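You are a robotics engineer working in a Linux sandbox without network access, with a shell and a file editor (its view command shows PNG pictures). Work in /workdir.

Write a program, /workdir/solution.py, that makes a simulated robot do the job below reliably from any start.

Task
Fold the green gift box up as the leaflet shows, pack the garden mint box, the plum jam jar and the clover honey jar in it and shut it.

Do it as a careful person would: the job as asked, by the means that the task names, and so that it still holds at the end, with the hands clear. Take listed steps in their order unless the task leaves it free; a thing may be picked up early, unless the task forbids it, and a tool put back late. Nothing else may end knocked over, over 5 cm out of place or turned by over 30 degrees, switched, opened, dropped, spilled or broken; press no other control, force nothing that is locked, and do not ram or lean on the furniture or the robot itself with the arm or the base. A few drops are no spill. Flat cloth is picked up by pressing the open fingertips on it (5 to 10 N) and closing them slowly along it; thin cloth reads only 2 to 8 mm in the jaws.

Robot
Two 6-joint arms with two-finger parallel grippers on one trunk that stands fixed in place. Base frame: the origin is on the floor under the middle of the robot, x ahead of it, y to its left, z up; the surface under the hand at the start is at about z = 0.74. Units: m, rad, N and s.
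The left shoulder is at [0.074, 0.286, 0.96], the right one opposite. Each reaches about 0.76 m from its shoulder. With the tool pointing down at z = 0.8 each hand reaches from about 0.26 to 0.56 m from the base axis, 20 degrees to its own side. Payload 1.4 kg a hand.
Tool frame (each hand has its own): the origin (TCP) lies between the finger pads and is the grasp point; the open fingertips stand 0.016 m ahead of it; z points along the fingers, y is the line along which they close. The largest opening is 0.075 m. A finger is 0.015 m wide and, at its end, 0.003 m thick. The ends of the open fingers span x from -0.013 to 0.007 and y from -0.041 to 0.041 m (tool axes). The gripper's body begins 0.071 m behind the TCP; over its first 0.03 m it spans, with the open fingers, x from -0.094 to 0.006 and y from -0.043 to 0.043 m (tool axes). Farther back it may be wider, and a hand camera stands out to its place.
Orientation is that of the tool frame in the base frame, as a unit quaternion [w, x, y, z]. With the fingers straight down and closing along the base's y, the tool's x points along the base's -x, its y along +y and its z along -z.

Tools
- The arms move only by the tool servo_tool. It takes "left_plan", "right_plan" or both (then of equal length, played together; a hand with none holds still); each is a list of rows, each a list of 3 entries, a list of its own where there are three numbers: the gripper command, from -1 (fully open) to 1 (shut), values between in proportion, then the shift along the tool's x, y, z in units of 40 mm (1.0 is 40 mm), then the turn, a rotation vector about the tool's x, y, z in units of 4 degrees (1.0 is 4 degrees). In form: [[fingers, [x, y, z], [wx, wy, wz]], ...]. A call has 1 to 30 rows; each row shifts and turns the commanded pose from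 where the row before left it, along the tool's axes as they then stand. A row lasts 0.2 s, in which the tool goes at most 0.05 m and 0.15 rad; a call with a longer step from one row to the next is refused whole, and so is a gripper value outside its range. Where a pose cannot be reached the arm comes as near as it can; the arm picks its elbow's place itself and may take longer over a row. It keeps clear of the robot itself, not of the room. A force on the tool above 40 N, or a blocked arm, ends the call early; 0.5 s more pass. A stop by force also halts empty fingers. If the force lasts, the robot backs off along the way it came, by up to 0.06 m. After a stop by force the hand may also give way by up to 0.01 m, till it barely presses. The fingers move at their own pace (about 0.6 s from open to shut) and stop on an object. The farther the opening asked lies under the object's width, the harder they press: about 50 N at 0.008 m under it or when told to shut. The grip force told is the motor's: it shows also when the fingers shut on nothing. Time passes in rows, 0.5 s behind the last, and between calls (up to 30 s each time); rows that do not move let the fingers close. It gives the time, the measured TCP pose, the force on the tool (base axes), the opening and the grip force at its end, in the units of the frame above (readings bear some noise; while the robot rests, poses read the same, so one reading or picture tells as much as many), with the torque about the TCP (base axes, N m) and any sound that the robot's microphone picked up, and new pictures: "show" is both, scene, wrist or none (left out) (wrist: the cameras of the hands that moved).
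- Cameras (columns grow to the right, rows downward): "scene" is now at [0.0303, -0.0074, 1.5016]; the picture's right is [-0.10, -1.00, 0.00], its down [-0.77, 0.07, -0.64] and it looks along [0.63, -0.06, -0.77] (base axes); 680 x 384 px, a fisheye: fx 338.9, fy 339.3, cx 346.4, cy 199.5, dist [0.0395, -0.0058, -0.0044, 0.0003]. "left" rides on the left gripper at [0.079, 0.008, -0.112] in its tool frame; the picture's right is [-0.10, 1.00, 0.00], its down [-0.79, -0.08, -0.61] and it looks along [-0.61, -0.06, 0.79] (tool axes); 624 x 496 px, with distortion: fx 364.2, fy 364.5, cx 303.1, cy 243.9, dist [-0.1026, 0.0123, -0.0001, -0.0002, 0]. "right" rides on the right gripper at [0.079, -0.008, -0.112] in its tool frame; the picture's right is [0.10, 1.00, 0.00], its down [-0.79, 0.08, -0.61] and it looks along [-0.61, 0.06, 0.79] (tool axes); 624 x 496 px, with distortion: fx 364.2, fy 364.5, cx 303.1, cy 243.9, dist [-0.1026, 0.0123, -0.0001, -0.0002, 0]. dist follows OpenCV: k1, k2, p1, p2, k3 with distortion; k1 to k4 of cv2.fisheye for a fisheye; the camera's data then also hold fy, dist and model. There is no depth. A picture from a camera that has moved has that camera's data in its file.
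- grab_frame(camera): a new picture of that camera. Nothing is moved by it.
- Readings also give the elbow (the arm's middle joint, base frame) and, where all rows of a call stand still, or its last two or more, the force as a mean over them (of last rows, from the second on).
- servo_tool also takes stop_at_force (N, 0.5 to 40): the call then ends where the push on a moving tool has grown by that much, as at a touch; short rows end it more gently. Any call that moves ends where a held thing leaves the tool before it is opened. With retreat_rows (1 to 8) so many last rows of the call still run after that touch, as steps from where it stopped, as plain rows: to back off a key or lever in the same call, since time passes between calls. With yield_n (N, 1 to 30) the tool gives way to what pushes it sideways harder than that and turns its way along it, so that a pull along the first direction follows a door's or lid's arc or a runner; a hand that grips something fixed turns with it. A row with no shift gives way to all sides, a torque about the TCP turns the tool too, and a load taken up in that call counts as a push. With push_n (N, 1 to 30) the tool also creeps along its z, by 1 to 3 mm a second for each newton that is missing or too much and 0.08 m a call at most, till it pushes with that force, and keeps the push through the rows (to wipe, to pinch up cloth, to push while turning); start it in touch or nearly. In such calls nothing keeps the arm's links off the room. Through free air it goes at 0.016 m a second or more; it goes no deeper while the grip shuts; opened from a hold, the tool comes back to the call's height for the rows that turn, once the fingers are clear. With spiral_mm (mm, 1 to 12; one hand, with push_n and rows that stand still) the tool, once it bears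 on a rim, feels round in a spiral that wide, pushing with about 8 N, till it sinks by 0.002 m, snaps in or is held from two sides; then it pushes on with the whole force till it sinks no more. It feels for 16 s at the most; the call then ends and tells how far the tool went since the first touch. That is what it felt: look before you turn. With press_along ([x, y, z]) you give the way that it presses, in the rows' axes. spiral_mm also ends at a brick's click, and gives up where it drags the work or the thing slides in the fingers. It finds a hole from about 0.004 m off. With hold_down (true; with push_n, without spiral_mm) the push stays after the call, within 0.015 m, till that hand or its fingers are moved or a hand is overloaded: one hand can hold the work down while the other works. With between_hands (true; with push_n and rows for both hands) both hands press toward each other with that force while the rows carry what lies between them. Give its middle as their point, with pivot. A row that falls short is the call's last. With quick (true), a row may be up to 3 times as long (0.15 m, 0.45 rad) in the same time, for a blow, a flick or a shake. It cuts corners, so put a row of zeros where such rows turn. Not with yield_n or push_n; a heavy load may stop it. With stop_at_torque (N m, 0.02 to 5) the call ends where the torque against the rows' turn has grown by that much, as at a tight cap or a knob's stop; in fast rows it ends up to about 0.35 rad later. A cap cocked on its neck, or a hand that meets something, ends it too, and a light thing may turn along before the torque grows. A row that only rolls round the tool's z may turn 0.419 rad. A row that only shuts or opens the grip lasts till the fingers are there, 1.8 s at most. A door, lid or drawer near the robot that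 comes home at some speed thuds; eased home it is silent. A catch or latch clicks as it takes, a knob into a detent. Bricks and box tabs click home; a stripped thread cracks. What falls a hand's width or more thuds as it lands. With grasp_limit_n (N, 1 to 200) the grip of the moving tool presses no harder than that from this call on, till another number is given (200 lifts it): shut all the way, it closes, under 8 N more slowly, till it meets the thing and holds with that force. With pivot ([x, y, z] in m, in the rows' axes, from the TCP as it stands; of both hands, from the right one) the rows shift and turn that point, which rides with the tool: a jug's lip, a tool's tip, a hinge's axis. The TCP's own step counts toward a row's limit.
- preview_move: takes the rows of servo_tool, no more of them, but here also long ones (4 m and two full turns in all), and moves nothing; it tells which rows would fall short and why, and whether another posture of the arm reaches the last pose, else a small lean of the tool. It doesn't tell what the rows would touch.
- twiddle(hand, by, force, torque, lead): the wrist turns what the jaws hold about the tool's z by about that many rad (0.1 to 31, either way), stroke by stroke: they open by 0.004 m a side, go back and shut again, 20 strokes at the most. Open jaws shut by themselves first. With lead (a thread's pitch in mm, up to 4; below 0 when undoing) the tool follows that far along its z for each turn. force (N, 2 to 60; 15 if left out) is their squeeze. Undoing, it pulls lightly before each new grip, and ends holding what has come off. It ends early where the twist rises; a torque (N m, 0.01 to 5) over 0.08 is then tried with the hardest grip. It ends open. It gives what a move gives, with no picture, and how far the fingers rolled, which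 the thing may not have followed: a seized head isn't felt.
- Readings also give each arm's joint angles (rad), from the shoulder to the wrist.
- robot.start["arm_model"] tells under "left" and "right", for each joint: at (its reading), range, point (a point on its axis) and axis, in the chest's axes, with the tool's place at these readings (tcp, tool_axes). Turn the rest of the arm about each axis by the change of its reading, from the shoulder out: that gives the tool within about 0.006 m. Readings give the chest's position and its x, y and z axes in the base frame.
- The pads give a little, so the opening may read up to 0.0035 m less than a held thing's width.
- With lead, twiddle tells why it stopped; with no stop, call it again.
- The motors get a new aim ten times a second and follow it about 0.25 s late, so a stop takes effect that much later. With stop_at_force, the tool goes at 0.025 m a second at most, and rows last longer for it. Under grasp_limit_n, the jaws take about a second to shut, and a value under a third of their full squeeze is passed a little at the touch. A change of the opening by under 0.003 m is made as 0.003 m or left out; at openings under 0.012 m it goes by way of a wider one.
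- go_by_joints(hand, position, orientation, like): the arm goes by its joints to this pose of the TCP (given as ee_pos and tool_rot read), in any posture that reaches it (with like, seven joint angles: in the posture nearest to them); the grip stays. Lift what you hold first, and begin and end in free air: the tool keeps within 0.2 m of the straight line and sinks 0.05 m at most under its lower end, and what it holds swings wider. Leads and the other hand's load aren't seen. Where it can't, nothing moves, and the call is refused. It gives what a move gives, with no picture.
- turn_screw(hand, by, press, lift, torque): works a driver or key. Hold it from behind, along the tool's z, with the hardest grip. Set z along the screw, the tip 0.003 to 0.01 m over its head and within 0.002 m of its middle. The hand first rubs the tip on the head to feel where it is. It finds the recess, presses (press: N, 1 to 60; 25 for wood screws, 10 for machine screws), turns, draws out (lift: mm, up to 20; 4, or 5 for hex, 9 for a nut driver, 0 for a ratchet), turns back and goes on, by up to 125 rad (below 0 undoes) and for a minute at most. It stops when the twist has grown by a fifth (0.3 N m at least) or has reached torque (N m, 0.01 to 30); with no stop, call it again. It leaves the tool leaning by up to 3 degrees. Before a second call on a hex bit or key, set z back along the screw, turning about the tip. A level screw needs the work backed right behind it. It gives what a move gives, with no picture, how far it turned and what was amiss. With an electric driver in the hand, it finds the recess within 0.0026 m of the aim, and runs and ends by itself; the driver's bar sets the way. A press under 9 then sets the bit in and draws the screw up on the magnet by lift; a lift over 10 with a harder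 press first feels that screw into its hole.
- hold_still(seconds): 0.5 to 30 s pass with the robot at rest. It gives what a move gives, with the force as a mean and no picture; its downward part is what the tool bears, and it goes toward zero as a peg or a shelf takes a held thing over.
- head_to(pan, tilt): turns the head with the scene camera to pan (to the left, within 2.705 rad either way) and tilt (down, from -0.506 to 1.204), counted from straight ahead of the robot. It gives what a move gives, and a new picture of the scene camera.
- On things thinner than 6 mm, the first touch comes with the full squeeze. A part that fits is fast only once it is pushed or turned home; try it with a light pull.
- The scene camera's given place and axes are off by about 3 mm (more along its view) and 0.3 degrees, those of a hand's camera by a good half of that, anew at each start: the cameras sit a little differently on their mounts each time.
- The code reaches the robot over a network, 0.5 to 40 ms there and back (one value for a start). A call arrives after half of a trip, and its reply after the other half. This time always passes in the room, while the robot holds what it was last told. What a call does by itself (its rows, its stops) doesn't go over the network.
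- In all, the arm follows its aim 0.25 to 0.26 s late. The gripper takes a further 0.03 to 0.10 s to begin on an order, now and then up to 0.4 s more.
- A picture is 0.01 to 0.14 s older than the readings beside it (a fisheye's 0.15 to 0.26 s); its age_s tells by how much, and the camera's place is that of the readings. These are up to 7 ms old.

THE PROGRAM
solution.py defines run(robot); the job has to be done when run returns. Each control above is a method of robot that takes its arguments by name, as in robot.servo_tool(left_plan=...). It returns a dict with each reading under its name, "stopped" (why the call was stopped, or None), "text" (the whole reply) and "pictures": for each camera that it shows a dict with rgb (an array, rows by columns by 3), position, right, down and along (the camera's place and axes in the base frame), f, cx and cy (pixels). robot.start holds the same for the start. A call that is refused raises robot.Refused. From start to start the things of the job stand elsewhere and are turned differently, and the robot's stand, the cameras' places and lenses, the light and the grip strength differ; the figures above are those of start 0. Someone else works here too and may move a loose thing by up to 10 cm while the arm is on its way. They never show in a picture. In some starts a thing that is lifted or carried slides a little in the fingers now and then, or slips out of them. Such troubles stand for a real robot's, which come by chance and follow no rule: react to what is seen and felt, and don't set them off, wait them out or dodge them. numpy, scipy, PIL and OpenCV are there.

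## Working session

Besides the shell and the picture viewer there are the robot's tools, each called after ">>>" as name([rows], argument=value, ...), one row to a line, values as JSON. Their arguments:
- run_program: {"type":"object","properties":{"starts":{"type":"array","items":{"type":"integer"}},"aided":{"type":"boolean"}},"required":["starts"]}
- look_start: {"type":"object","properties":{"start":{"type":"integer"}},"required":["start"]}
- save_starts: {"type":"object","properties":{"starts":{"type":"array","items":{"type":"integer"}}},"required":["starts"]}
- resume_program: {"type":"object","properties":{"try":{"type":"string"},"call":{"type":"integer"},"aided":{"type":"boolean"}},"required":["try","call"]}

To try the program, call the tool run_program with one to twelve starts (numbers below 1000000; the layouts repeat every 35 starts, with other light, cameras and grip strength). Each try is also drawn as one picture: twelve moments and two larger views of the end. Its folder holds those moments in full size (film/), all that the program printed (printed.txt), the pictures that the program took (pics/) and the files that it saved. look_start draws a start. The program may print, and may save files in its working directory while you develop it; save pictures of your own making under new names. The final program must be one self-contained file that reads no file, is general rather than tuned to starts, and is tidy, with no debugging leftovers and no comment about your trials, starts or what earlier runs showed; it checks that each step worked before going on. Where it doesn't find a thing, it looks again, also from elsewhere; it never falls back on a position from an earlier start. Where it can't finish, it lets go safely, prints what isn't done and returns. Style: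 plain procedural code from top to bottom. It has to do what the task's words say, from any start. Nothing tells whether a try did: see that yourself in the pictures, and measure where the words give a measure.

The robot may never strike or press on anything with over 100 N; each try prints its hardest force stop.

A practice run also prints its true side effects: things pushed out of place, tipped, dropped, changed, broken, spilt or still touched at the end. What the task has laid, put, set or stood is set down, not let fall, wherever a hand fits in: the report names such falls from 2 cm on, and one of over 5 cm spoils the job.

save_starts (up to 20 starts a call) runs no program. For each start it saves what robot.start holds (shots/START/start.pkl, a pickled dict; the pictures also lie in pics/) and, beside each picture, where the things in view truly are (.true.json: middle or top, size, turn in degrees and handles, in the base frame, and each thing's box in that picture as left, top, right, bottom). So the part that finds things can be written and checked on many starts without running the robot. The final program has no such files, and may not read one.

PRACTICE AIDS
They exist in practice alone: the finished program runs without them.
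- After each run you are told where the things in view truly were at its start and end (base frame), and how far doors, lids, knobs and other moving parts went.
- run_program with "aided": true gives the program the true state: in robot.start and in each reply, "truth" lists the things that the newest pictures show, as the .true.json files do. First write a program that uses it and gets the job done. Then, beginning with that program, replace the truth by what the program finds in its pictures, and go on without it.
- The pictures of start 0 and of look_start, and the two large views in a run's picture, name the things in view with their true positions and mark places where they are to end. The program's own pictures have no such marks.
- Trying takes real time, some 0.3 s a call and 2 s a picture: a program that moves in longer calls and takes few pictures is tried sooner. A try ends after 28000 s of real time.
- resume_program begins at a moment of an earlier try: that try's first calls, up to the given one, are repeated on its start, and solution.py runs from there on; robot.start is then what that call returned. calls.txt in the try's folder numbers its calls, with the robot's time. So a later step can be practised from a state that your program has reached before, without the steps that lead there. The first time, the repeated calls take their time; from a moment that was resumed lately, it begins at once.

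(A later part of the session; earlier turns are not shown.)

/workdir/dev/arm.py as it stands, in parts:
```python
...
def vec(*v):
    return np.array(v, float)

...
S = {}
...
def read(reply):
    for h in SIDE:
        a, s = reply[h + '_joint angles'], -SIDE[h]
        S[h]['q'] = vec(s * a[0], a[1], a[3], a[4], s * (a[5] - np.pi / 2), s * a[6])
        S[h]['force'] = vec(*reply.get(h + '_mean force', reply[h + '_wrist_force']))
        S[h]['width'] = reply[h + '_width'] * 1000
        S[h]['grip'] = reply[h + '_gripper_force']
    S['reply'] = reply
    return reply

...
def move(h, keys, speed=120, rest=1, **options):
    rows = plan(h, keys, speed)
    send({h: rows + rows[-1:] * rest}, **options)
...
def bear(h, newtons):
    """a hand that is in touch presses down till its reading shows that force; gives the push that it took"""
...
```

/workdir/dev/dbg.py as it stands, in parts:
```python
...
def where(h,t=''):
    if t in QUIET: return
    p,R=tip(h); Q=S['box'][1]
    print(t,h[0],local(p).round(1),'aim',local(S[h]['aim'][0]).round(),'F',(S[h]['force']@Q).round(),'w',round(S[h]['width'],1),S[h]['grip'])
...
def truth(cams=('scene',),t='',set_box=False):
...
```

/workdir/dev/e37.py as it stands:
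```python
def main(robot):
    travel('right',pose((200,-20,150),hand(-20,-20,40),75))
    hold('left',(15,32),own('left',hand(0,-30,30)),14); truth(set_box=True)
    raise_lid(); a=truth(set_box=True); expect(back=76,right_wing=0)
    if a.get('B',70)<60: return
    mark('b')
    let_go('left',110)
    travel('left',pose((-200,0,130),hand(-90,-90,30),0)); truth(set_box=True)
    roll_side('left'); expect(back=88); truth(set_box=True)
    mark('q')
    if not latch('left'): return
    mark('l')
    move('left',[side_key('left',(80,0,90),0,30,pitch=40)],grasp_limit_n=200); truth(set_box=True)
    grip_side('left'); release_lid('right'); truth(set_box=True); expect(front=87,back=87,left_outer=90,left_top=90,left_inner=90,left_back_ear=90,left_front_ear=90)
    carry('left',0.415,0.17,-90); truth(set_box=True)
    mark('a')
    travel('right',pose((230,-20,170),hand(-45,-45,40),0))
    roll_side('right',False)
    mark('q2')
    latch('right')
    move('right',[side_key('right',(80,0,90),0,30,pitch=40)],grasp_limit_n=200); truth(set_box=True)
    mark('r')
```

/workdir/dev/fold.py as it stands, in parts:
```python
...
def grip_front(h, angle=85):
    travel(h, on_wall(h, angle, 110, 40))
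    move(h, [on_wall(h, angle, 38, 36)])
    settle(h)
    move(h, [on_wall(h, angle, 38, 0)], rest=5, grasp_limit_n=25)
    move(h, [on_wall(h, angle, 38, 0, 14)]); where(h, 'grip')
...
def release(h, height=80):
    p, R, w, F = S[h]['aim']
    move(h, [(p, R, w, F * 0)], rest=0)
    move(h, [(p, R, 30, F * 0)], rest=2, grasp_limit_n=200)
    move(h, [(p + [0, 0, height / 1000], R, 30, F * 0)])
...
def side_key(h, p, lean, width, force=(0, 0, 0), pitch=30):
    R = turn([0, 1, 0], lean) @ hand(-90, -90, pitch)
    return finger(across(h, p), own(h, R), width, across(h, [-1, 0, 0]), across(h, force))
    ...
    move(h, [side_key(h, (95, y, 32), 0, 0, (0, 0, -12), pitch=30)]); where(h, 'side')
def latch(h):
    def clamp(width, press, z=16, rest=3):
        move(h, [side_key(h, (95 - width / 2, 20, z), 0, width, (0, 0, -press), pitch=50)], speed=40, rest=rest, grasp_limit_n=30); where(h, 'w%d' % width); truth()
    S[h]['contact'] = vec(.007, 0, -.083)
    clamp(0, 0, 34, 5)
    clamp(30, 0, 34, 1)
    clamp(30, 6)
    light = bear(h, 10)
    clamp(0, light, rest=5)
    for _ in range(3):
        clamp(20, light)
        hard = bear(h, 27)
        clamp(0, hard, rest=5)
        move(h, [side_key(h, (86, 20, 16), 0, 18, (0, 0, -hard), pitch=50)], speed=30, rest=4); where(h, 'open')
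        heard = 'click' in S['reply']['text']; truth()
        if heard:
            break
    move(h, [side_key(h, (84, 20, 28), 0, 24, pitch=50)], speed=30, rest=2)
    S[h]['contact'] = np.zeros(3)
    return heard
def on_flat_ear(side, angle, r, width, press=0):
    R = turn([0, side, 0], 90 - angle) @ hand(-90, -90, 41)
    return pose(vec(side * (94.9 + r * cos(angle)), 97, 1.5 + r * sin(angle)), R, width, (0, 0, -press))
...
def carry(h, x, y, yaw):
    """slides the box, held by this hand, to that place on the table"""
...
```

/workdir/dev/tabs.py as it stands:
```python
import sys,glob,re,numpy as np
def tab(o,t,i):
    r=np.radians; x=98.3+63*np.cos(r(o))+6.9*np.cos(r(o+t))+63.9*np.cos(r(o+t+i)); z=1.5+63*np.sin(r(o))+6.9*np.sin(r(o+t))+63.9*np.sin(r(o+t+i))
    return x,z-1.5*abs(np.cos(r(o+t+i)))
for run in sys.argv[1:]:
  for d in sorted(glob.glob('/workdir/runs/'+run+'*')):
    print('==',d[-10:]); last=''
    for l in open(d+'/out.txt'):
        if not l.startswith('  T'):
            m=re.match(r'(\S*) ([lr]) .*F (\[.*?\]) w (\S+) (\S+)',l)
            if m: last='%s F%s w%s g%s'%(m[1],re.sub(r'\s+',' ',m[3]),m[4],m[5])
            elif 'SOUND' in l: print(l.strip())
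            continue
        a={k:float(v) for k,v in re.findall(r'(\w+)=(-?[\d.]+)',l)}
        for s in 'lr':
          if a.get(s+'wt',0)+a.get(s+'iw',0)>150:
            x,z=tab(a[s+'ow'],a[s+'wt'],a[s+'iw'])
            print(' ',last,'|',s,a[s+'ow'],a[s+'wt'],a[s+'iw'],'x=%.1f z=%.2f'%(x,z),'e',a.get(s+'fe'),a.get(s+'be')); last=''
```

```bash
cd /workdir/dev && W=150 ./pr 067 | sed -E 's/ (rbe|lbe|riw|rfe)=(86|82|22)[0-9.]+//g'
```

```text
== /workdir/runs/067_start5
hold l [15.3 28.5 5.4] aim [15. 32. 3.] F [-2. -4. 12.] w 0.0 41.7
 T #6 ([0.373, 0.18, 0.741], -89.0, 0) F=90 lfe=83.1
 r [131.2 195. 18.8] aim [118. 187. 22.] F [5. -3. 5.] w 39.8 0.1
 r [95. 185.3 25.7] aim [97. 187. 27.] F [-1. 4. -3.] w 40.0 0.2
wing r [106.4 186.8 14.5] aim [106. 186. 14.] F [-1. 1. -1.] w 2.2 33.9
 T #14 ([0.375, 0.179, 0.741], -87.0, 0) F=89.9 lfe=83.1 rlw=28.5
 r [107.5 173.5 61.3] aim [106. 172. 62.] F [0. 2. -5.] w 2.2 34.1
 T #20 ([0.378, 0.176, 0.742], -88.0, 0) B=18.9 F=89.9 lfe=83.1 lid=4.4 rlw=26.6 tuck=-1
 r [74.4 181.7 68.4] aim [64. 169. 67.] F [3. -2. 0.] w 30.4 0.9
lid r [75. 94.9 123.8] aim [75. 88. 126.] F [-1. 2. 1.] w 2.2 33.2
 T #27 ([0.382, 0.182, 0.741], -80.0, 0) B=83.1 F=89.9 lfe=83.1 lid=-2.3 rlw=9.1 tuck=-1.4
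MARK b 27
 T #30 ([0.37, 0.182, 0.742], -82.0, 0) B=73.2 lfe=83.1 lid=5.1 liw=26 rlw=7.5 tuck=-1.4
ride l [-171.6 21.6 66.3] aim [-180. 26. 66.] F [-3. 2. -1.] w 0.0 41.0
 T #37 ([0.369, 0.182, 0.742], -82.0, 0) B=73 lfe=83 lid=5.1 liw=49.6 low=21.4 lwt=10.1 rlw=7.5 tuck=-1.3
roll l [-145.9 17.3 77.8] aim [-154. 25. 81.] F [-2. 1. -0.] w 72.0 0.1
 T #40 ([0.367, 0.18, 0.742], -82.0, 0) B=72.8 lfe=86.6 lid=5.2 liw=44.1 low=64.5 lwt=8.4 rlw=8.4 tuck=-1.3
roll l [-77.3 22.7 69.1] aim [-81. 25. 70.] F [-1. -0. 4.] w 60.0 0.6
 T #43 ([0.367, 0.18, 0.741], -82.0, 0) B=72.8 F=87.2 lfe=90 lid=5.2 liw=68.4 low=90.4 lwt=13.4 rlw=8.4 tuck=-1.3
 r [76.9 50.4 127.9] aim [75. 50. 129.] F [5. 1. 1.] w 2.2 33.2
 T #48 ([0.361, 0.19, 0.742], -82.0, 0) B=85 F=87.2 lfe=90 lid=8.3 liw=72 low=90.4 lwt=13 tuck=-1.3
roll l [-93.7 27.1 40.8] aim [-81. 24. 37.] F [-6. -1. 5.] w 31.2 2.8
 T #51 ([0.361, 0.191, 0.742], -82.0, 0) B=85.1 F=87.2 lfe=90.1 lid=8.4 liw=136.2 low=90.4 lwt=9.5 tuck=-1.3
 T #52 ([0.361, 0.191, 0.742], -82.0, 0) B=85.1 F=87.2 lfe=90.1 lid=8.4 liw=136.3 low=90.4 lwt=9.4 tuck=-1.3
MARK q 52
w0 l [-99.8 27.3 42.3] aim [-95. 24. 39.] F [-1. 1. -0.] w 14.2 26.9
 T #54 ([0.354, 0.196, 0.743], -81.0, 1) B=85.4 F=87.3 lfe=90.1 lid=8.3 liw=131.5 low=90.5 lwt=34 tuck=-1.3
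w30 l [-95.1 27.3 43.] aim [-95. 24. 39.] F [-0. -2. -0.] w 30.2 0.9
 T #56 ([0.352, 0.2, 0.743], -81.0, 1) B=85.4 F=87.3 lfe=89.5 lid=8.2 liw=121.2 low=89.7 lwt=22.1 tuck=-1.3
w30 l [-95.9 25.9 24.8] aim [-95. 24. 21.] F [-0. -3. 12.] w 30.2 1.4
 T #58 ([0.351, 0.2, 0.742], -81.0, 1) B=85.7 F=87.3 lfe=89.6 lid=8.1 liw=128.6 low=89.9 lwt=25.3 tuck=-1.3
w0 l [-102.9 26.1 24.4] aim [-95. 24. 21.] F [-3. -2. 5.] w 12.4 26.7
 T #60 ([0.352, 0.2, 0.742], -81.0, 1) B=85.8 F=87.3 lfe=90 lid=8 liw=127.5 low=90.5 lwt=46.4 tuck=-1.3
w20 l [-100.8 25.3 23.7] aim [-95. 24. 21.] F [-2. -1. 4.] w 20.2 1.6
 T #62 ([0.352, 0.2, 0.742], -81.0, 1) B=85.9 F=87.3 lfe=90 lid=7.9 liw=125.1 low=90.4 lwt=41.3 tuck=-1.3
Traceback (most recent call last):
 File "solution.py", line 530, in run
 try: main(robot)
 ~~~~^^^^^^^
 File "solution.py", line 544, in main
 if not latch('left'): return
 ~~~~~^^^^^^^^
 File "solution.py", line 430, in latch
 hard = bear(h, 27)
 File "solution.py", line 224, in bear
 move(h, [(p, R, w, F)], rest=2)
 ~~~~^^^^^^^^^^^^^^^^^^^^^^^^^^^
 File "solution.py", line 192, in move
 send({h: rows + rows[-1:] * rest}, **options)
 ~~~~^^^^^^^^^^^^^^^^^^^^^^^^^^^^^^^^^^^^^^^^^
 File "solution.py", line 139, in send
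 raise RuntimeError(str(reply['stopped']) + ' '.join(l for l in reply['text'].split('\n') if 'reach' in l))
RuntimeError: Noneleft hand out of reach, approached as far as the arm can: row 1 (row 1: the arm would meet the robot's body; short by 0.007 m and 0.
```

```bash
cd /workdir/dev
python3 - <<'E'
s=open('fold.py').read()
s=s.replace("speed=40, rest=rest, grasp_limit_n=30); where(h, 'w%d' % width)","speed=40, rest=rest, grasp_limit_n=200); where(h, 'w%d' % width)")
open('fold.py','w').write(s)
s=open('e37.py').read()
s=s.replace("def main(robot):\n","def main(robot):\n    grip_front('right',88); carry('right',0.395,0.17,-103); release('right'); truth(set_box=True)\n")
open('e37.py','w').write(s)
E
./mk e37.py 065 g
```

```text
sim time 121
raise_lid:322<main r.plate/table 6
raise_lid:323<main r.cam/right inner 10
let_go:297<main l.motor/lid 8, l.motor/tuck 8
clamp:421<latch l.plate/left front ear 7, r.plate/right front ear 7
bear:224<latch l.plate/left front ear 7, r.plate/right front ear 7
latch:432<main l.plate/left front ear 7, r.plate/right front ear 7
latch:436<main r.plate/right front ear 9
resume 065_start5 195
```

>>> resume_program(try="065_start5", call=195, aided=true)

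```text
start 5: the program ran to its end; ended at 436 s after 102 calls; force stops 1, the hardest at 44 N; side effects: gift box lid is still touched; gift box right dust is still touched; gift box left side is still touched; gift box left inner is still touched; gift box left roll is still touched; picture: runs/068_start5/film.png
truly, at the start (base frame, m): green gift box middle [0.359, 0.138, 0.741], turned -82.0 degrees; garden mint box middle [0.359, -0.195, 0.758], turned 62.0 degrees; green gift box inside top [0.363, 0.138, 0.743], turned -82.0 degrees; plum jam jar middle [0.505, -0.274, 0.764], turned 62.0 degrees; clover honey jar middle [0.432, -0.234, 0.764], turned 62.0 degrees; green gift box front wall middle [0.27, 0.125, 0.741], turned to 0.0 degrees (shut 90.0, open 0.0); green gift box right front ear middle [0.288, 0.005, 0.741], turned to -0.0 degrees (shut 90.0, open 0.0); green gift box right outer wall middle [0.378, 0.009, 0.741], turned to -0.0 degrees (shut 90.0, open 0.0); green gift box right wall top middle [0.383, -0.026, 0.741], turned to 0.0 degrees (shut 90.0, open 0.0); green gift box back wall middle [0.449, 0.151, 0.741], turned to -0.0 degrees (shut 90.0, open 0.0); preserves tray middle [0.43, -0.233, 0.745], turned 62.0 degrees; green gift box right back ear middle [0.465, 0.03, 0.741], turned to 0.0 degrees (shut 90.0, open 0.0); green gift box right inner wall middle [0.388, -0.06, 0.741], turned to 0.0 degrees (shut 90.0, open 0.0); green gift box left front ear middle [0.253, 0.245, 0.741], turned to -0.0 degrees (shut 90.0, open 0.0); green gift box left outer wall middle [0.34, 0.266, 0.741], turned to -0.0 degrees (shut 90.0, open 0.0); green gift box left back ear middle [0.43, 0.27, 0.741], turned to 0.0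 degrees (shut 90.0, open 0.0)
truly, at the end (base frame, m): green gift box middle [0.368, 0.19, 0.742], turned -95.0 degrees; garden mint box middle [0.359, -0.195, 0.758], turned 62.0 degrees; green gift box inside top [0.372, 0.19, 0.743], turned -95.0 degrees; clover honey jar middle [0.432, -0.234, 0.764], turned 62.0 degrees; green gift box right lid wing middle [0.416, 0.075, 0.862], turned to 0.1 degrees (shut 90.0, open 0.0); green gift box left outer wall middle [0.377, 0.288, 0.773], turned to 90.3 degrees (shut 90.0, open 0.0); green gift box left inner wall middle [0.376, 0.281, 0.776], turned to 109.4 degrees (shut 90.0, open 0.0); green gift box left wall top middle [0.377, 0.284, 0.806], turned to 70.7 degrees (shut 90.0, open 0.0); green gift box left front ear middle [0.343, 0.288, 0.773], turned to 89.8 degrees (shut 90.0, open 0.0); green gift box left lid wing middle [0.436, 0.295, 0.862], turned to 0.2 degrees (shut 90.0, open 0.0); green gift box lid middle [0.426, 0.185, 0.862], turned to 6.9 degrees (shut 90.0, open 0.0); green gift box right back ear middle [0.393, 0.091, 0.773], turned to 86.5 degrees (shut 90.0, open 0.0); green gift box back wall middle [0.428, 0.185, 0.773], turned to 87.1 degrees (shut 90.0, open 0.0); green gift box tuck flap middle [0.421, 0.185, 0.947], turned to -0.9 degrees (shut 90.0, open 0.0); green gift box front wall middle [0.308, 0.196, 0.773], turned to 87.1 degrees (shut 90.0, open 0.0); green gift box right front ear middle [0.325, 0.095, 0.773], turned to 82.2 degrees (shut 90.0, open 0.0)
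truly, parts that move: green gift box front wall turns from 90 (shut) to 0 (open) degrees: 0 at the start, 0 to 90.3 on the way, 87.1 at the end; green gift box right front ear turns from 90 (shut) to 0 (open) degrees: -0 at the start, -0 to 82.3 on the way, 82.2 at the end; green gift box right outer wall turns from 90 (shut) to 0 (open) degrees: -0 at the start, -0 to 0.1 on the way, 0.1 at the end; green gift box right wall top turns from 90 (shut) to 0 (open) degrees: 0 at the start, -0.7 to 0 on the way, -0.7 at the end; green gift box back wall turns from 90 (shut) to 0 (open) degrees: -0 at the start, -0.1 to 87.3 on the way, 87.1 at the end; green gift box right back ear turns from 90 (shut) to 0 (open) degrees: 0 at the start, 0 to 86.7 on the way, 86.5 at the end; green gift box right inner wall turns from 90 (shut) to 0 (open) degrees: 0 at the start, 0 to 22.9 on the way, 22.9 at the end; green gift box left front ear turns from 90 (shut) to 0 (open) degrees: -0 at the start, -0 to 92.2 on the way, 89.8 at the end
Traceback (most recent call last):
  File "solution.py", line 530, in run
    try: main(robot)
         ~~~~^^^^^^^
  File "solution.py", line 545, in main
    if not latch('left'): return
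           ~~~~~^^^^^^^^
  File "solution.py", line 431, in latch
    clamp(0, hard, rest=5)
    ~~~~~^^^^^^^^^^^^^^^^^
  File "solution.py", line 421, in clamp
    move(h, [side_key(h, (95 - width / 2, 20, z), 0, width, (0, 0, -press), pitch=50)], speed=40, rest=rest, grasp_limit_n=200); where(h, 'w%d' % width); truth()
    ~~~~^^^^^^^^^^^^^^^^^^^^^^^^^^^^^^^^^^^^^^^^^^^^^^^^^^^^^^^^^^^^^^^^^^^^^^^^^^^^^^^^^^^^^^^^^^^^^^^^^^^^^^^^^^^^^^^^^^^^^^^
  File "solution.py", line 192, in move
    send({h: rows + rows[-1:] * rest}, **options)
    ~~~~^^^^^^^^^^^^^^^^^^^^^^^^^^^^^^^^^^^^^^^^^
  File "solution.py", line 139, in send
    raise RuntimeError(str(reply['stopped']) + ' '.join(l for l in reply['text'].split('\n') if 'reach' in l))
RuntimeError: stopped in row 1 (left hand): the force on the tool passed its limit at 44 N (the readings are from after the stop); the commanded pose is now the measured one
```

```bash
cd /workdir/dev && W=150 ./pr 068 | sed -E 's/ (rbe|lbe|riw|rfe|tuck)=(86|82|22|-1)[0-9.]*//g'
```

```text
== /workdir/runs/068_start5
grip r [59.3 -61.1 37.1] aim [58. -60. 39.] F [-1. 0. 14.] w 2.8 27.7
 T #11 ([0.382, 0.174, 0.742], -99.0, 0) F=90.3 lfe=83.1 liw=26.1 rlw=9.5
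hold l [13.5 28.3 4.5] aim [15. 32. 3.] F [-1. -2. 13.] w 0.0 42.6
 T #19 ([0.382, 0.174, 0.741], -99.0, 0) F=90.3 lfe=83.1 rlw=9.5
 r [128.2 194.5 19.8] aim [118. 187. 22.] F [6. -3. 6.] w 39.6 0.1
 r [95.7 187.2 28.5] aim [97. 187. 27.] F [3. -1. -1.] w 39.8 1.0
wing r [107.2 188.1 10.2] aim [106. 186. 14.] F [-1. -0. 1.] w 2.2 32.7
 T #30 ([0.383, 0.174, 0.741], -99.0, 0) F=90.3 lfe=83.1 rlw=28.2
 r [107. 172.6 59.] aim [106. 172. 62.] F [0. 2. -5.] w 2.2 32.3
 T #36 ([0.383, 0.173, 0.741], -100.0, 0) B=17.6 F=90.3 lfe=83.1 lid=5.9 rlw=26.2
 r [76.7 179.2 63.3] aim [64. 169. 67.] F [5. -1. -0.] w 30.6 1.4
lid r [77.4 91.4 122.1] aim [75. 88. 126.] F [-1. 1. 0.] w 2.4 32.7
 T #43 ([0.389, 0.174, 0.741], -95.0, 0) B=79.6 F=90.3 lfe=83 rlw=5.3
MARK b 43
 T #46 ([0.382, 0.176, 0.742], -96.0, 0) B=72 lfe=83 lid=5.4 liw=26 rlw=4.5
ride l [-169.7 21.3 65.8] aim [-180. 26. 66.] F [-5. 1. -0.] w 0.0 41.4
 T #54 ([0.38, 0.177, 0.742], -96.0, 0) B=71.7 lfe=83 lid=5.7 liw=52.2 low=20.9 lwt=11 rlw=4.2
roll l [-145.2 18.1 77.7] aim [-154. 25. 81.] F [-3. 1. 1.] w 71.6 0.0
 T #57 ([0.379, 0.176, 0.742], -96.0, 0) B=71.5 lfe=86.9 lid=5.8 liw=42.5 low=67.1 lwt=7.7 rlw=4.7
roll l [-74.7 16.7 63.9] aim [-81. 25. 70.] F [0. 2. 0.] w 59.8 0.9
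 T #60 ([0.379, 0.176, 0.742], -96.0, 0) B=71.5 F=87.3 lbe=91.2 lfe=90 lid=5.8 liw=75.3 low=90.4 lwt=13.7 rlw=4.7
 r [76.5 50.1 126.6] aim [75. 50. 129.] F [2. 1. -1.] w 2.4 32.5
 T #65 ([0.377, 0.183, 0.742], -96.0, 0) B=86.2 F=87.3 lbe=90 lfe=90 lid=7.5 liw=79.7 low=90.4 lwt=12.1
roll l [-88.7 22.8 35.7] aim [-81. 24. 37.] F [-2. -0. 5.] w 34.2 2.1
 T #68 ([0.377, 0.184, 0.742], -96.0, 0) B=86.4 F=87.3 lbe=90 lfe=90 lid=7.5 liw=133.3 low=90.4 lwt=10
 T #69 ([0.377, 0.184, 0.742], -96.0, 0) B=86.4 F=87.3 lfe=90 lid=7.5 liw=135.6 low=90.4 lwt=10
MARK q 69
w0 l [-98.8 20.1 36.7] aim [-95. 24. 39.] F [-1. 1. -2.] w 8.0 54.2
 T #71 ([0.37, 0.188, 0.743], -95.0, 0) B=86.6 F=87.4 lfe=89.9 lid=7.6 liw=123.7 low=90.5 lwt=55.6
w30 l [-92. 23.5 40.1] aim [-95. 24. 39.] F [0. -1. -1.] w 30.0 0.1
 T #73 ([0.369, 0.189, 0.742], -95.0, 1) B=86.5 F=87.4 lfe=89.3 lid=6.9 liw=111 low=87.9 lwt=39.1
w30 l [-93.4 25.4 23.6] aim [-95. 24. 21.] F [0. -4. 12.] w 30.0 0.7
 T #75 ([0.369, 0.19, 0.742], -96.0, 0) B=87.1 F=87.4 lfe=89.4 lid=6.9 liw=110.9 low=88.7 lwt=46.8
w0 l [-99.5 25.4 22.7] aim [-95. 24. 21.] F [-2. -1. 2.] w 8.4 54.1
 T #77 ([0.369, 0.19, 0.742], -96.0, 0) B=87.1 F=87.5 lfe=89.9 lid=6.9 liw=122.7 low=90.5 lwt=56.7
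w20 l [-97.7 25.9 23.1] aim [-95. 24. 21.] F [-1. -1. 5.] w 20.4 0.5
 T #79 ([0.369, 0.19, 0.742], -96.0, 0) B=87.1 F=87.5 lfe=89.5 lid=6.8 liw=115.9 low=89.8 lwt=52.9
w0 l [-97. 18.2 14.8] aim [-95. 24. 21.] F [-5. -2. 35.] w 15.6 53.7
 T #85 ([0.369, 0.191, 0.742], -96.0, 0) B=87.2 F=87.4 lfe=91.2 lid=6.5 liw=97.8 low=90.4 lwt=73.2
open l [-94.6 19. 13.8] aim [-95. 24. 21.] F [-1. -1. 30.] w 22.2 33.0
 T #87 ([0.369, 0.191, 0.742], -96.0, 0) B=87.3 F=87.4 lfe=89.6 lid=6.6 liw=75.5 low=89.8 lwt=88.2
LEFT THE TOOL stopped in row 9 (left hand): 
w20 l [-97.3 25.9 22.1] aim [-95. 24. 21.] F [-1. -0. 3.] w 19.8 0.7
 T #90 ([0.368, 0.19, 0.742], -95.0, 0) B=87.3 F=87.4 lfe=89.5 lid=6.6 liw=96.8 low=89.2 lwt=73.2
w0 l [-97. 16.7 13.8] aim [-95. 24. 21.] F [-7. -3. 33.] w 14.0 53.4
 T #94 ([0.368, 0.19, 0.742], -95.0, 0) B=87.3 F=87.4 lfe=92.2 lid=6.5 liw=102 low=90.5 lwt=71.1
open l [-97.4 18.1 14.5] aim [-95. 24. 21.] F [-3. -3. 26.] w 18.0 1.3
 T #96 ([0.368, 0.19, 0.742], -96.0, 0) B=87.3 F=87.3 lfe=89.5 lid=6.5 liw=100 low=89.5 lwt=73.1
w20 l [-96.1 26.4 21.9] aim [-95. 24. 21.] F [-1. -0. 4.] w 21.2 0.1
 T #98 ([0.368, 0.191, 0.742], -96.0, 0) B=87.3 F=87.3 lfe=89.5 lid=6.5 liw=99.9 low=89.4 lwt=73
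Traceback (most recent call last):
 File "solution.py", line 530, in run
 try: main(robot)
 ~~~~^^^^^^^
 File "solution.py", line 545, in main
 if not latch('left'): return
 ~~~~~^^^^^^^^
 File "solution.py", line 431, in latch
 clamp(0, hard, rest=5)
 ~~~~~^^^^^^^^^^^^^^^^^
 File "solution.py", line 421, in clamp
 move(h, [side_key(h, (95 - width / 2, 20, z), 0, width, (0, 0, -press), pitch=50)], speed=40, rest=rest, grasp_limit_n=200); where(h, 'w%d' % width);
 ~~~~^^^^^^^^^^^^^^^^^^^^^^^^^^^^^^^^^^^^^^^^^^^^^^^^^^^^^^^^^^^^^^^^^^^^^^^^^^^^^^^^^^^^^^^^^^^^^^^^^^^^^^^^^^^^^^^^^^^^^^^
 File "solution.py", line 192, in move
 send({h: rows + rows[-1:] * rest}, **options)
 ~~~~^^^^^^^^^^^^^^^^^^^^^^^^^^^^^^^^^^^^^^^^^
 File "solution.py", line 139, in send
 raise RuntimeError(str(reply['stopped']) + ' '.join(l for l in reply['text'].split('\n') if 'reach' in l))
RuntimeError: stopped in row 1 (left hand): the force on the tool passed its limit at 44 N (the readings are from after the stop); the commanded pose 
```

```bash
cd /workdir/dev && python3 - <<'E'
s=open('fold.py').read()
a=s.index('def latch'); b=s.index('def on_flat_ear')
s=s[:a]+'''def latch(h):
    def clamp(width, press, z=16, rest=3, grip=200):
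        move(h, [side_key(h, (95 - width / 2, 20, z), 0, width, (0, 0, -press), pitch=50)], speed=40, rest=rest, grasp_limit_n=grip); where(h, 'w%d' % width); truth()
        return 'click' in S['last']
    S[h]['contact'] = vec(.007, 0, -.083)
    clamp(0, 0, 34, 5)
    clamp(26, 0, 34, 1)
    for _ in range(3):
        clamp(26, 6)
        light = bear(h, 9)
        clamp(0, light, rest=5)
        hard = bear(h, 26)
        heard = any(clamp(0, hard, grip=grip) for grip in (25, 14, 7))
        clamp(0, light, grip=7)
        if heard:
            break
    move(h, [side_key(h, (84, 20, 28), 0, 24, pitch=50)], speed=30, rest=2, grasp_limit_n=200)
    S[h]['contact'] = np.zeros(3)
    return heard
'''+s[b:]
open('fold.py','w').write(s)
s=open('arm.py').read()
s=s.replace("    S['reply'] = reply\n","    S['reply'], S['last'] = reply, reply['text']\n")
open('arm.py','w').write(s)
s=open('e37.py').read()
a=s.index("    grip_front('right',88)"); b=s.index("    if not latch")
open('e38.py','w').write(s[:a]+s[b:])
E
./mk e38.py 068 q
```

```text
sim time 59
clamp:421<latch l.plate/left front ear 7, r.plate/right front ear 7
bear:224<latch l.plate/left front ear 7, r.plate/right front ear 7
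clamp:421<<genexpr> l.plate/left front ear 7, r.plate/right front ear 7
carry:462<main l.plate/lid 0, l.plate/left wing 3, l.motor/tuck 8
resume 068_start5 264
```

>>> resume_program(try="068_start5", call=264, aided=true)

```text
start 5: the program ran to its end; ended at 450 s after 52 calls; force stops 0; side effects: gift box lid is still touched; gift box right dust is still touched; gift box left inner is still touched; picture: runs/069_start5/film.png
truly, at the start (base frame, m): green gift box middle [0.359, 0.138, 0.741], turned -82.0 degrees; garden mint box middle [0.359, -0.195, 0.758], turned 62.0 degrees; green gift box inside top [0.363, 0.138, 0.743], turned -82.0 degrees; plum jam jar middle [0.505, -0.274, 0.764], turned 62.0 degrees; clover honey jar middle [0.432, -0.234, 0.764], turned 62.0 degrees; green gift box front wall middle [0.27, 0.125, 0.741], turned to 0.0 degrees (shut 90.0, open 0.0); green gift box right front ear middle [0.288, 0.005, 0.741], turned to -0.0 degrees (shut 90.0, open 0.0); green gift box right outer wall middle [0.378, 0.009, 0.741], turned to -0.0 degrees (shut 90.0, open 0.0); green gift box right wall top middle [0.383, -0.026, 0.741], turned to 0.0 degrees (shut 90.0, open 0.0); green gift box back wall middle [0.449, 0.151, 0.741], turned to -0.0 degrees (shut 90.0, open 0.0); preserves tray middle [0.43, -0.233, 0.745], turned 62.0 degrees; green gift box right back ear middle [0.465, 0.03, 0.741], turned to 0.0 degrees (shut 90.0, open 0.0); green gift box right inner wall middle [0.388, -0.06, 0.741], turned to 0.0 degrees (shut 90.0, open 0.0); green gift box left front ear middle [0.253, 0.245, 0.741], turned to -0.0 degrees (shut 90.0, open 0.0); green gift box left outer wall middle [0.34, 0.266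, 0.741], turned to -0.0 degrees (shut 90.0, open 0.0); green gift box left back ear middle [0.43, 0.27, 0.741], turned to 0.0 degrees (shut 90.0, open 0.0)
truly, at the end (base frame, m): green gift box middle [0.366, 0.192, 0.742], turned -96.0 degrees; garden mint box middle [0.359, -0.195, 0.758], turned 62.0 degrees; green gift box inside top [0.37, 0.192, 0.744], turned -96.0 degrees; clover honey jar middle [0.432, -0.234, 0.764], turned 62.0 degrees; green gift box right lid wing middle [0.414, 0.076, 0.864], turned to -1.3 degrees (shut 90.0, open 0.0); green gift box left back ear middle [0.41, 0.283, 0.774], turned to 89.6 degrees (shut 90.0, open 0.0); green gift box left inner wall middle [0.375, 0.283, 0.777], turned to 109.4 degrees (shut 90.0, open 0.0); green gift box left outer wall middle [0.375, 0.29, 0.774], turned to 89.9 degrees (shut 90.0, open 0.0); green gift box left wall top middle [0.375, 0.287, 0.806], turned to 69.6 degrees (shut 90.0, open 0.0); green gift box left front ear middle [0.341, 0.29, 0.773], turned to 89.6 degrees (shut 90.0, open 0.0); green gift box left lid wing middle [0.436, 0.296, 0.864], turned to 0.2 degrees (shut 90.0, open 0.0); green gift box lid middle [0.425, 0.186, 0.863], turned to 6.9 degrees (shut 90.0, open 0.0); green gift box right back ear middle [0.39, 0.093, 0.775], turned to 86.5 degrees (shut 90.0, open 0.0); green gift box back wall middle [0.426, 0.186, 0.775], turned to 86.1 degrees (shut 90.0, open 0.0); green gift box front wall middle [0.305, 0.198, 0.773], turned to 86.9 degrees (shut 90.0, open 0.0); green gift box tuck flap middle [0.42, 0.187, 0.948], turned to -0.9 degrees (shut 90.0, open 0.0)
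truly, parts that move: green gift box front wall turns from 90 (shut) to 0 (open) degrees: 0 at the start, 0 to 90.3 on the way, 86.9 at the end; green gift box right front ear turns from 90 (shut) to 0 (open) degrees: -0 at the start, -0 to 82.3 on the way, 82.3 at the end; green gift box right outer wall turns from 90 (shut) to 0 (open) degrees: -0 at the start, -0 to 0.1 on the way, 0.1 at the end; green gift box right wall top turns from 90 (shut) to 0 (open) degrees: 0 at the start, -0.7 to 0 on the way, -0.7 at the end; green gift box back wall turns from 90 (shut) to 0 (open) degrees: -0 at the start, -0.1 to 87.4 on the way, 86.1 at the end; green gift box right back ear turns from 90 (shut) to 0 (open) degrees: 0 at the start, 0 to 86.7 on the way, 86.5 at the end; green gift box right inner wall turns from 90 (shut) to 0 (open) degrees: 0 at the start, 0 to 22.9 on the way, 22.9 at the end; green gift box left front ear turns from 90 (shut) to 0 (open) degrees: -0 at the start, -0 to 90 on the way, 89.6 at the end
```

```bash
cd /workdir/dev && W=150 ./pr 069 | sed -E 's/ (rbe|lbe|riw|rfe|tuck)=(86|82|22|-1)[0-9.]*//g'; python3 tabs.py 069 | cut -c1-100
```

```text
== /workdir/runs/069_start5
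w0 l [-98.8 20.4 36.7] aim [-95. 24. 39.] F [-1. 1. -1.] w 8.0 53.7
 T #2 ([0.37, 0.188, 0.743], -95.0, 0) B=86.6 F=87.4 lbe=90 lfe=89.9 lid=7.6 liw=123.7 low=90.5 lwt=55.6
w26 l [-92.5 22.9 39.5] aim [-95. 24. 39.] F [-1. -1. -2.] w 26.2 1.0
 T #4 ([0.37, 0.19, 0.742], -95.0, 1) B=86.5 F=87.4 lbe=89.4 lfe=89.4 lid=6.8 liw=113.7 low=88.5 lwt=39.5
w26 l [-94.3 26. 23.5] aim [-95. 24. 21.] F [1. -5. 12.] w 26.0 0.6
 T #6 ([0.37, 0.19, 0.742], -96.0, 0) B=87.3 F=87.4 lbe=89.4 lfe=89.4 lid=6.7 liw=112.2 low=89 lwt=48.4
w0 l [-99.7 25.4 23.1] aim [-95. 24. 21.] F [-1. -1. 2.] w 8.4 53.8
 T #9 ([0.37, 0.19, 0.742], -96.0, 0) B=87.4 F=87.5 lbe=89.9 lfe=89.9 lid=6.6 liw=122.8 low=90.5 lwt=56.6
w0 l [-99.2 17.7 16.] aim [-95. 24. 21.] F [-0. -2. 28.] w 8.4 27.9
 T #13 ([0.37, 0.19, 0.742], -96.0, 0) B=87.4 F=87.5 lbe=89.9 lfe=89.9 lid=6.4 liw=120.6 low=90.4 lwt=58.9
w0 l [-99.1 18. 16.] aim [-95. 24. 21.] F [0. -2. 27.] w 8.6 17.1
 T #15 ([0.37, 0.19, 0.742], -96.0, 0) B=87.4 F=87.5 lbe=90 lfe=90 lid=6.3 liw=119.4 low=90.4 lwt=60.2
w0 l [-99.2 18.3 15.9] aim [-95. 24. 21.] F [1. -2. 26.] w 9.0 8.0
 T #17 ([0.37, 0.19, 0.742], -96.0, 0) B=87.4 F=87.5 lbe=89.7 lfe=89.7 lid=6.4 liw=113.1 low=90.1 lwt=66.8
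w0 l [-99.5 26.4 22.6] aim [-95. 24. 21.] F [-2. -2. 2.] w 9.2 8.4
 T #19 ([0.37, 0.19, 0.742], -96.0, 0) B=87.4 F=87.5 lbe=89.9 lfe=89.9 lid=6.4 liw=112.9 low=90.3 lwt=67
w26 l [-95.6 26.7 23.1] aim [-95. 24. 21.] F [-0. -1. 4.] w 26.4 0.8
 T #21 ([0.37, 0.192, 0.742], -97.0, 0) B=87.3 F=87.5 lbe=89.4 lfe=89.4 lid=6.4 liw=100.5 low=88.9 lwt=61.9 rlw=-1.6
w0 l [-100. 25.2 21.9] aim [-95. 24. 21.] F [-2. -1. 8.] w 8.6 54.2
 T #25 ([0.369, 0.191, 0.742], -96.0, 0) B=87.3 F=87.5 lbe=89.9 lfe=89.9 lid=6.5 liw=114.4 low=90.3 lwt=65.5 rlw=-1.2
w0 l [-99.8 19.9 17.3] aim [-95. 24. 21.] F [-1. -1. 24.] w 8.8 27.8
 T #29 ([0.369, 0.191, 0.742], -96.0, 0) B=87.3 F=87.5 lbe=89.8 lfe=89.8 lid=6.5 liw=114.3 low=90.3 lwt=65.6 rlw=-1.2
w0 l [-100.1 19.4 17.5] aim [-95. 24. 21.] F [-1. -0. 24.] w 9.0 17.0
 T #31 ([0.369, 0.191, 0.742], -96.0, 0) B=87.3 F=87.5 lbe=89.7 lfe=89.7 lid=6.5 liw=114 low=90.2 lwt=65.9 rlw=-1.2
w0 l [-100.1 19.2 16.3] aim [-95. 24. 21.] F [-0. -2. 25.] w 9.4 7.9
 T #33 ([0.369, 0.191, 0.742], -96.0, 0) B=87.3 F=87.5 lbe=89.6 lfe=89.6 lid=6.5 liw=111.1 low=90 lwt=68.9 rlw=-1.3
w0 l [-101.1 26.2 22.3] aim [-95. 24. 21.] F [-0. -2. 12.] w 9.4 8.1
 T #35 ([0.369, 0.191, 0.742], -96.0, 0) B=87.2 F=87.5 lbe=89.6 lfe=89.6 lid=6.5 liw=110.1 low=90 lwt=70 rlw=-1.4
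w26 l [-97.1 26.5 22.7] aim [-95. 24. 21.] F [-0. -1. 4.] w 25.8 1.1
 T #37 ([0.369, 0.193, 0.742], -97.0, 0) B=87.1 F=87.5 lbe=89.4 lfe=89.4 lid=6.4 liw=95.7 low=88.8 lwt=67.8 rlw=-2.3
w0 l [-100.7 25. 21.5] aim [-95. 24. 21.] F [-2. -1. 7.] w 8.8 53.9
 T #41 ([0.369, 0.191, 0.742], -97.0, 0) B=86.9 F=86.9 lbe=89.9 lfe=89.9 lid=7.1 liw=110.7 low=90.4 lwt=69.4 rlw=-1.5
w0 l [-100.2 17.6 14.5] aim [-95. 24. 21.] F [-1. -1. 28.] w 8.8 27.8
 T #45 ([0.369, 0.191, 0.742], -97.0, 0) B=86.9 F=86.9 lbe=89.8 lfe=89.8 lid=7 liw=110.6 low=90.3 lwt=69.4 rlw=-1.5
w0 l [-100.6 18. 14.5] aim [-95. 24. 21.] F [-0. -1. 28.] w 9.0 17.4
 T #47 ([0.369, 0.191, 0.742], -97.0, 0) B=86.9 F=86.9 lbe=89.7 lfe=89.7 lid=7 liw=109.5 low=90.1 lwt=70.5 rlw=-1.5
w0 l [-100.6 18.4 14.7] aim [-95. 24. 21.] F [0. -2. 25.] w 9.6 7.4
 T #49 ([0.369, 0.191, 0.742], -97.0, 0) B=86.9 F=86.9 lbe=89.6 lfe=89.6 lid=7 liw=106.7 low=89.8 lwt=73.5 rlw=-1.5
w0 l [-100.9 25.9 21.7] aim [-95. 24. 21.] F [0. -1. 8.] w 9.6 7.7
 T #51 ([0.369, 0.191, 0.742], -97.0, 0) B=86.8 F=86.9 lbe=89.6 lfe=89.6 lid=7 liw=106 low=89.8 lwt=74.2 rlw=-1.6
== 069_start5
  w0 F[-1. 1. -1.] w8.0 g53.7 | l 90.5 55.6 123.7 x=91.8 z=4.44 e 89.9 90.0
  w26 F[-1. -1. -2.] w26.2 g1.0 | l 88.5 39.5 113.7 x=65.4 z=12.94 e 89.4 89.4
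  w26 F[ 1. -5. 12.] w26.0 g0.6 | l 89.0 48.4 112.2 x=72.0 z=8.75 e 89.4 89.4
  w0 F[-1. -1. 2.] w8.4 g53.8 | l 90.5 56.6 122.8 x=91.8 z=4.34 e 89.9 89.9
  w0 F[-0. -2. 28.] w8.4 g27.9 | l 90.4 58.9 120.6 x=91.8 z=4.12 e 89.9 89.9
  w0 F[ 0. -2. 27.] w8.6 g17.1 | l 90.4 60.2 119.4 x=91.8 z=3.99 e 90.0 90.0
  w0 F[ 1. -2. 26.] w9.0 g8.0 | l 90.1 66.8 113.1 x=91.8 z=3.31 e 89.7 89.7
  w0 F[-2. -2. 2.] w9.2 g8.4 | l 90.3 67.0 112.9 x=91.8 z=3.26 e 89.9 89.9
  w26 F[-0. -1. 4.] w26.4 g0.8 | l 88.9 61.9 100.5 x=73.0 z=6.85 e 89.4 89.4
  w0 F[-2. -1. 8.] w8.6 g54.2 | l 90.3 65.5 114.4 x=91.9 z=3.42 e 89.9 89.9
  w0 F[-1. -1. 24.] w8.8 g27.8 | l 90.3 65.6 114.3 x=91.9 z=3.41 e 89.8 89.8
  w0 F[-1. -0. 24.] w9.0 g17.0 | l 90.2 65.9 114.0 x=91.9 z=3.39 e 89.7 89.7
  w0 F[-0. -2. 25.] w9.4 g7.9 | l 90.0 68.9 111.1 x=91.9 z=3.08 e 89.6 89.6
  w0 F[-0. -2. 12.] w9.4 g8.1 | l 90.0 70.0 110.1 x=91.9 z=2.96 e 89.6 89.6
  w26 F[-0. -1. 4.] w25.8 g1.1 | l 88.8 67.8 95.7 x=73.9 z=5.90 e 89.4 89.4
  w0 F[-2. -1. 7.] w8.8 g53.9 | l 90.4 69.4 110.7 x=91.9 z=2.97 e 89.9 89.9
  w0 F[-1. -1. 28.] w8.8 g27.8 | l 90.3 69.4 110.6 x=91.8 z=2.99 e 89.8 89.8
  w0 F[-0. -1. 28.] w9.0 g17.4 | l 90.1 70.5 109.5 x=91.8 z=2.89 e 89.7 89.7
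  w0 F[ 0. -2. 25.] w9.6 g7.4 | l 89.8 73.5 106.7 x=91.9 z=2.58 e 89.6 89.6
  w0 F[ 0. -1. 8.] w9.6 g7.7 | l 89.8 74.2 106.0 x=91.9 z=2.50 e 89.6 89.6
```

```bash
cd /workdir/dev && python3 - <<'E'
s=open('fold.py').read()
s=s.replace("""        heard = any(clamp(0, hard, grip=grip) for grip in (25, 14, 7))
        clamp(0, light, grip=7)
""","""        heard = any(clamp(width, hard, grip=grip) for width, grip in ((0, 12), (0, 6), (0, 3), (0, 1.5), (16, 30)))
        clamp(16, light)
""")
open('fold.py','w').write(s)
E
./mk e38.py 068 q | tail -1
```

```text
resume 068_start5 264
```

>>> resume_program(try="068_start5", call=264, aided=true)

```text
start 5: the program ran to its end; ended at 530 s after 136 calls; force stops 0; side effects: gift box left side is still touched; gift box left inner is still touched; picture: runs/070_start5/film.png
truly, at the start (base frame, m): green gift box middle [0.359, 0.138, 0.741], turned -82.0 degrees; garden mint box middle [0.359, -0.195, 0.758], turned 62.0 degrees; green gift box inside top [0.363, 0.138, 0.743], turned -82.0 degrees; plum jam jar middle [0.505, -0.274, 0.764], turned 62.0 degrees; clover honey jar middle [0.432, -0.234, 0.764], turned 62.0 degrees; green gift box front wall middle [0.27, 0.125, 0.741], turned to 0.0 degrees (shut 90.0, open 0.0); green gift box right front ear middle [0.288, 0.005, 0.741], turned to -0.0 degrees (shut 90.0, open 0.0); green gift box right outer wall middle [0.378, 0.009, 0.741], turned to -0.0 degrees (shut 90.0, open 0.0); green gift box right wall top middle [0.383, -0.026, 0.741], turned to 0.0 degrees (shut 90.0, open 0.0); green gift box back wall middle [0.449, 0.151, 0.741], turned to -0.0 degrees (shut 90.0, open 0.0); preserves tray middle [0.43, -0.233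, 0.745], turned 62.0 degrees; green gift box right back ear middle [0.465, 0.03, 0.741], turned to 0.0 degrees (shut 90.0, open 0.0); green gift box right inner wall middle [0.388, -0.06, 0.741], turned to 0.0 degrees (shut 90.0, open 0.0); green gift box left front ear middle [0.253, 0.245, 0.741], turned to -0.0 degrees (shut 90.0, open 0.0); green gift box left outer wall middle [0.34, 0.266, 0.741], turned to -0.0 degrees (shut 90.0, open 0.0); green gift box left back ear middle [0.43, 0.27, 0.741], turned to 0.0 degrees (shut 90.0, open 0.0)
truly, at the end (base frame, m): green gift box middle [0.409, 0.172, 0.742], turned -91.0 degrees; garden mint box middle [0.359, -0.195, 0.758], turned 62.0 degrees; green gift box inside top [0.413, 0.172, 0.743], turned -91.0 degrees; green gift box left inner wall middle [0.411, 0.264, 0.774], turned to 98.2 degrees (shut 90.0, open 0.0); green gift box left outer wall middle [0.411, 0.27, 0.773], turned to 90.0 degrees (shut 90.0, open 0.0); green gift box left wall top middle [0.411, 0.267, 0.805], turned to 82.2 degrees (shut 90.0, open 0.0); green gift box left front ear middle [0.377, 0.267, 0.773], turned to 89.6 degrees (shut 90.0, open 0.0); green gift box right inner wall middle [0.408, 0.064, 0.806], turned to 71.3 degrees (shut 90.0, open 0.0); green gift box left back ear middle [0.445, 0.266, 0.773], turned to 89.6 degrees (shut 90.0, open 0.0); green gift box right wall top middle [0.407, 0.035, 0.794], turned to 40.6 degrees (shut 90.0, open 0.0); green gift box right lid wing middle [0.472, 0.061, 0.863], turned to 4.5 degrees (shut 90.0, open 0.0); green gift box right front ear middle [0.374, 0.075, 0.773], turned to 85.0 degrees (shut 90.0, open 0.0); green gift box right outer wall middle [0.408, 0.054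, 0.766], turned to 51.6 degrees (shut 90.0, open 0.0); green gift box front wall middle [0.349, 0.173, 0.773], turned to 87.6 degrees (shut 90.0, open 0.0); green gift box left lid wing middle [0.477, 0.281, 0.862], turned to 0.2 degrees (shut 90.0, open 0.0); green gift box lid middle [0.476, 0.171, 0.862], turned to 0.5 degrees (shut 90.0, open 0.0)
truly, parts that move: green gift box front wall turns from 90 (shut) to 0 (open) degrees: 0 at the start, 0 to 88.3 on the way, 87.6 at the end; green gift box right front ear turns from 90 (shut) to 0 (open) degrees: -0 at the start, -0 to 90 on the way, 85 at the end; green gift box right outer wall turns from 90 (shut) to 0 (open) degrees: -0 at the start, -0 to 90.5 on the way, 51.6 at the end; green gift box right wall top turns from 90 (shut) to 0 (open) degrees: 0 at the start, -0.7 to 71.1 on the way, 40.6 at the end; green gift box back wall turns from 90 (shut) to 0 (open) degrees: -0 at the start, -0 to 88.5 on the way, 86.3 at the end; green gift box right back ear turns from 90 (shut) to 0 (open) degrees: 0 at the start, 0 to 90 on the way, 90 at the end; green gift box right inner wall turns from 90 (shut) to 0 (open) degrees: 0 at the start, 0 to 136.9 on the way, 71.3 at the end; green gift box left front ear turns from 90 (shut) to 0 (open) degrees: -0 at the start, -0 to 90 on the way, 89.6 at the end
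```

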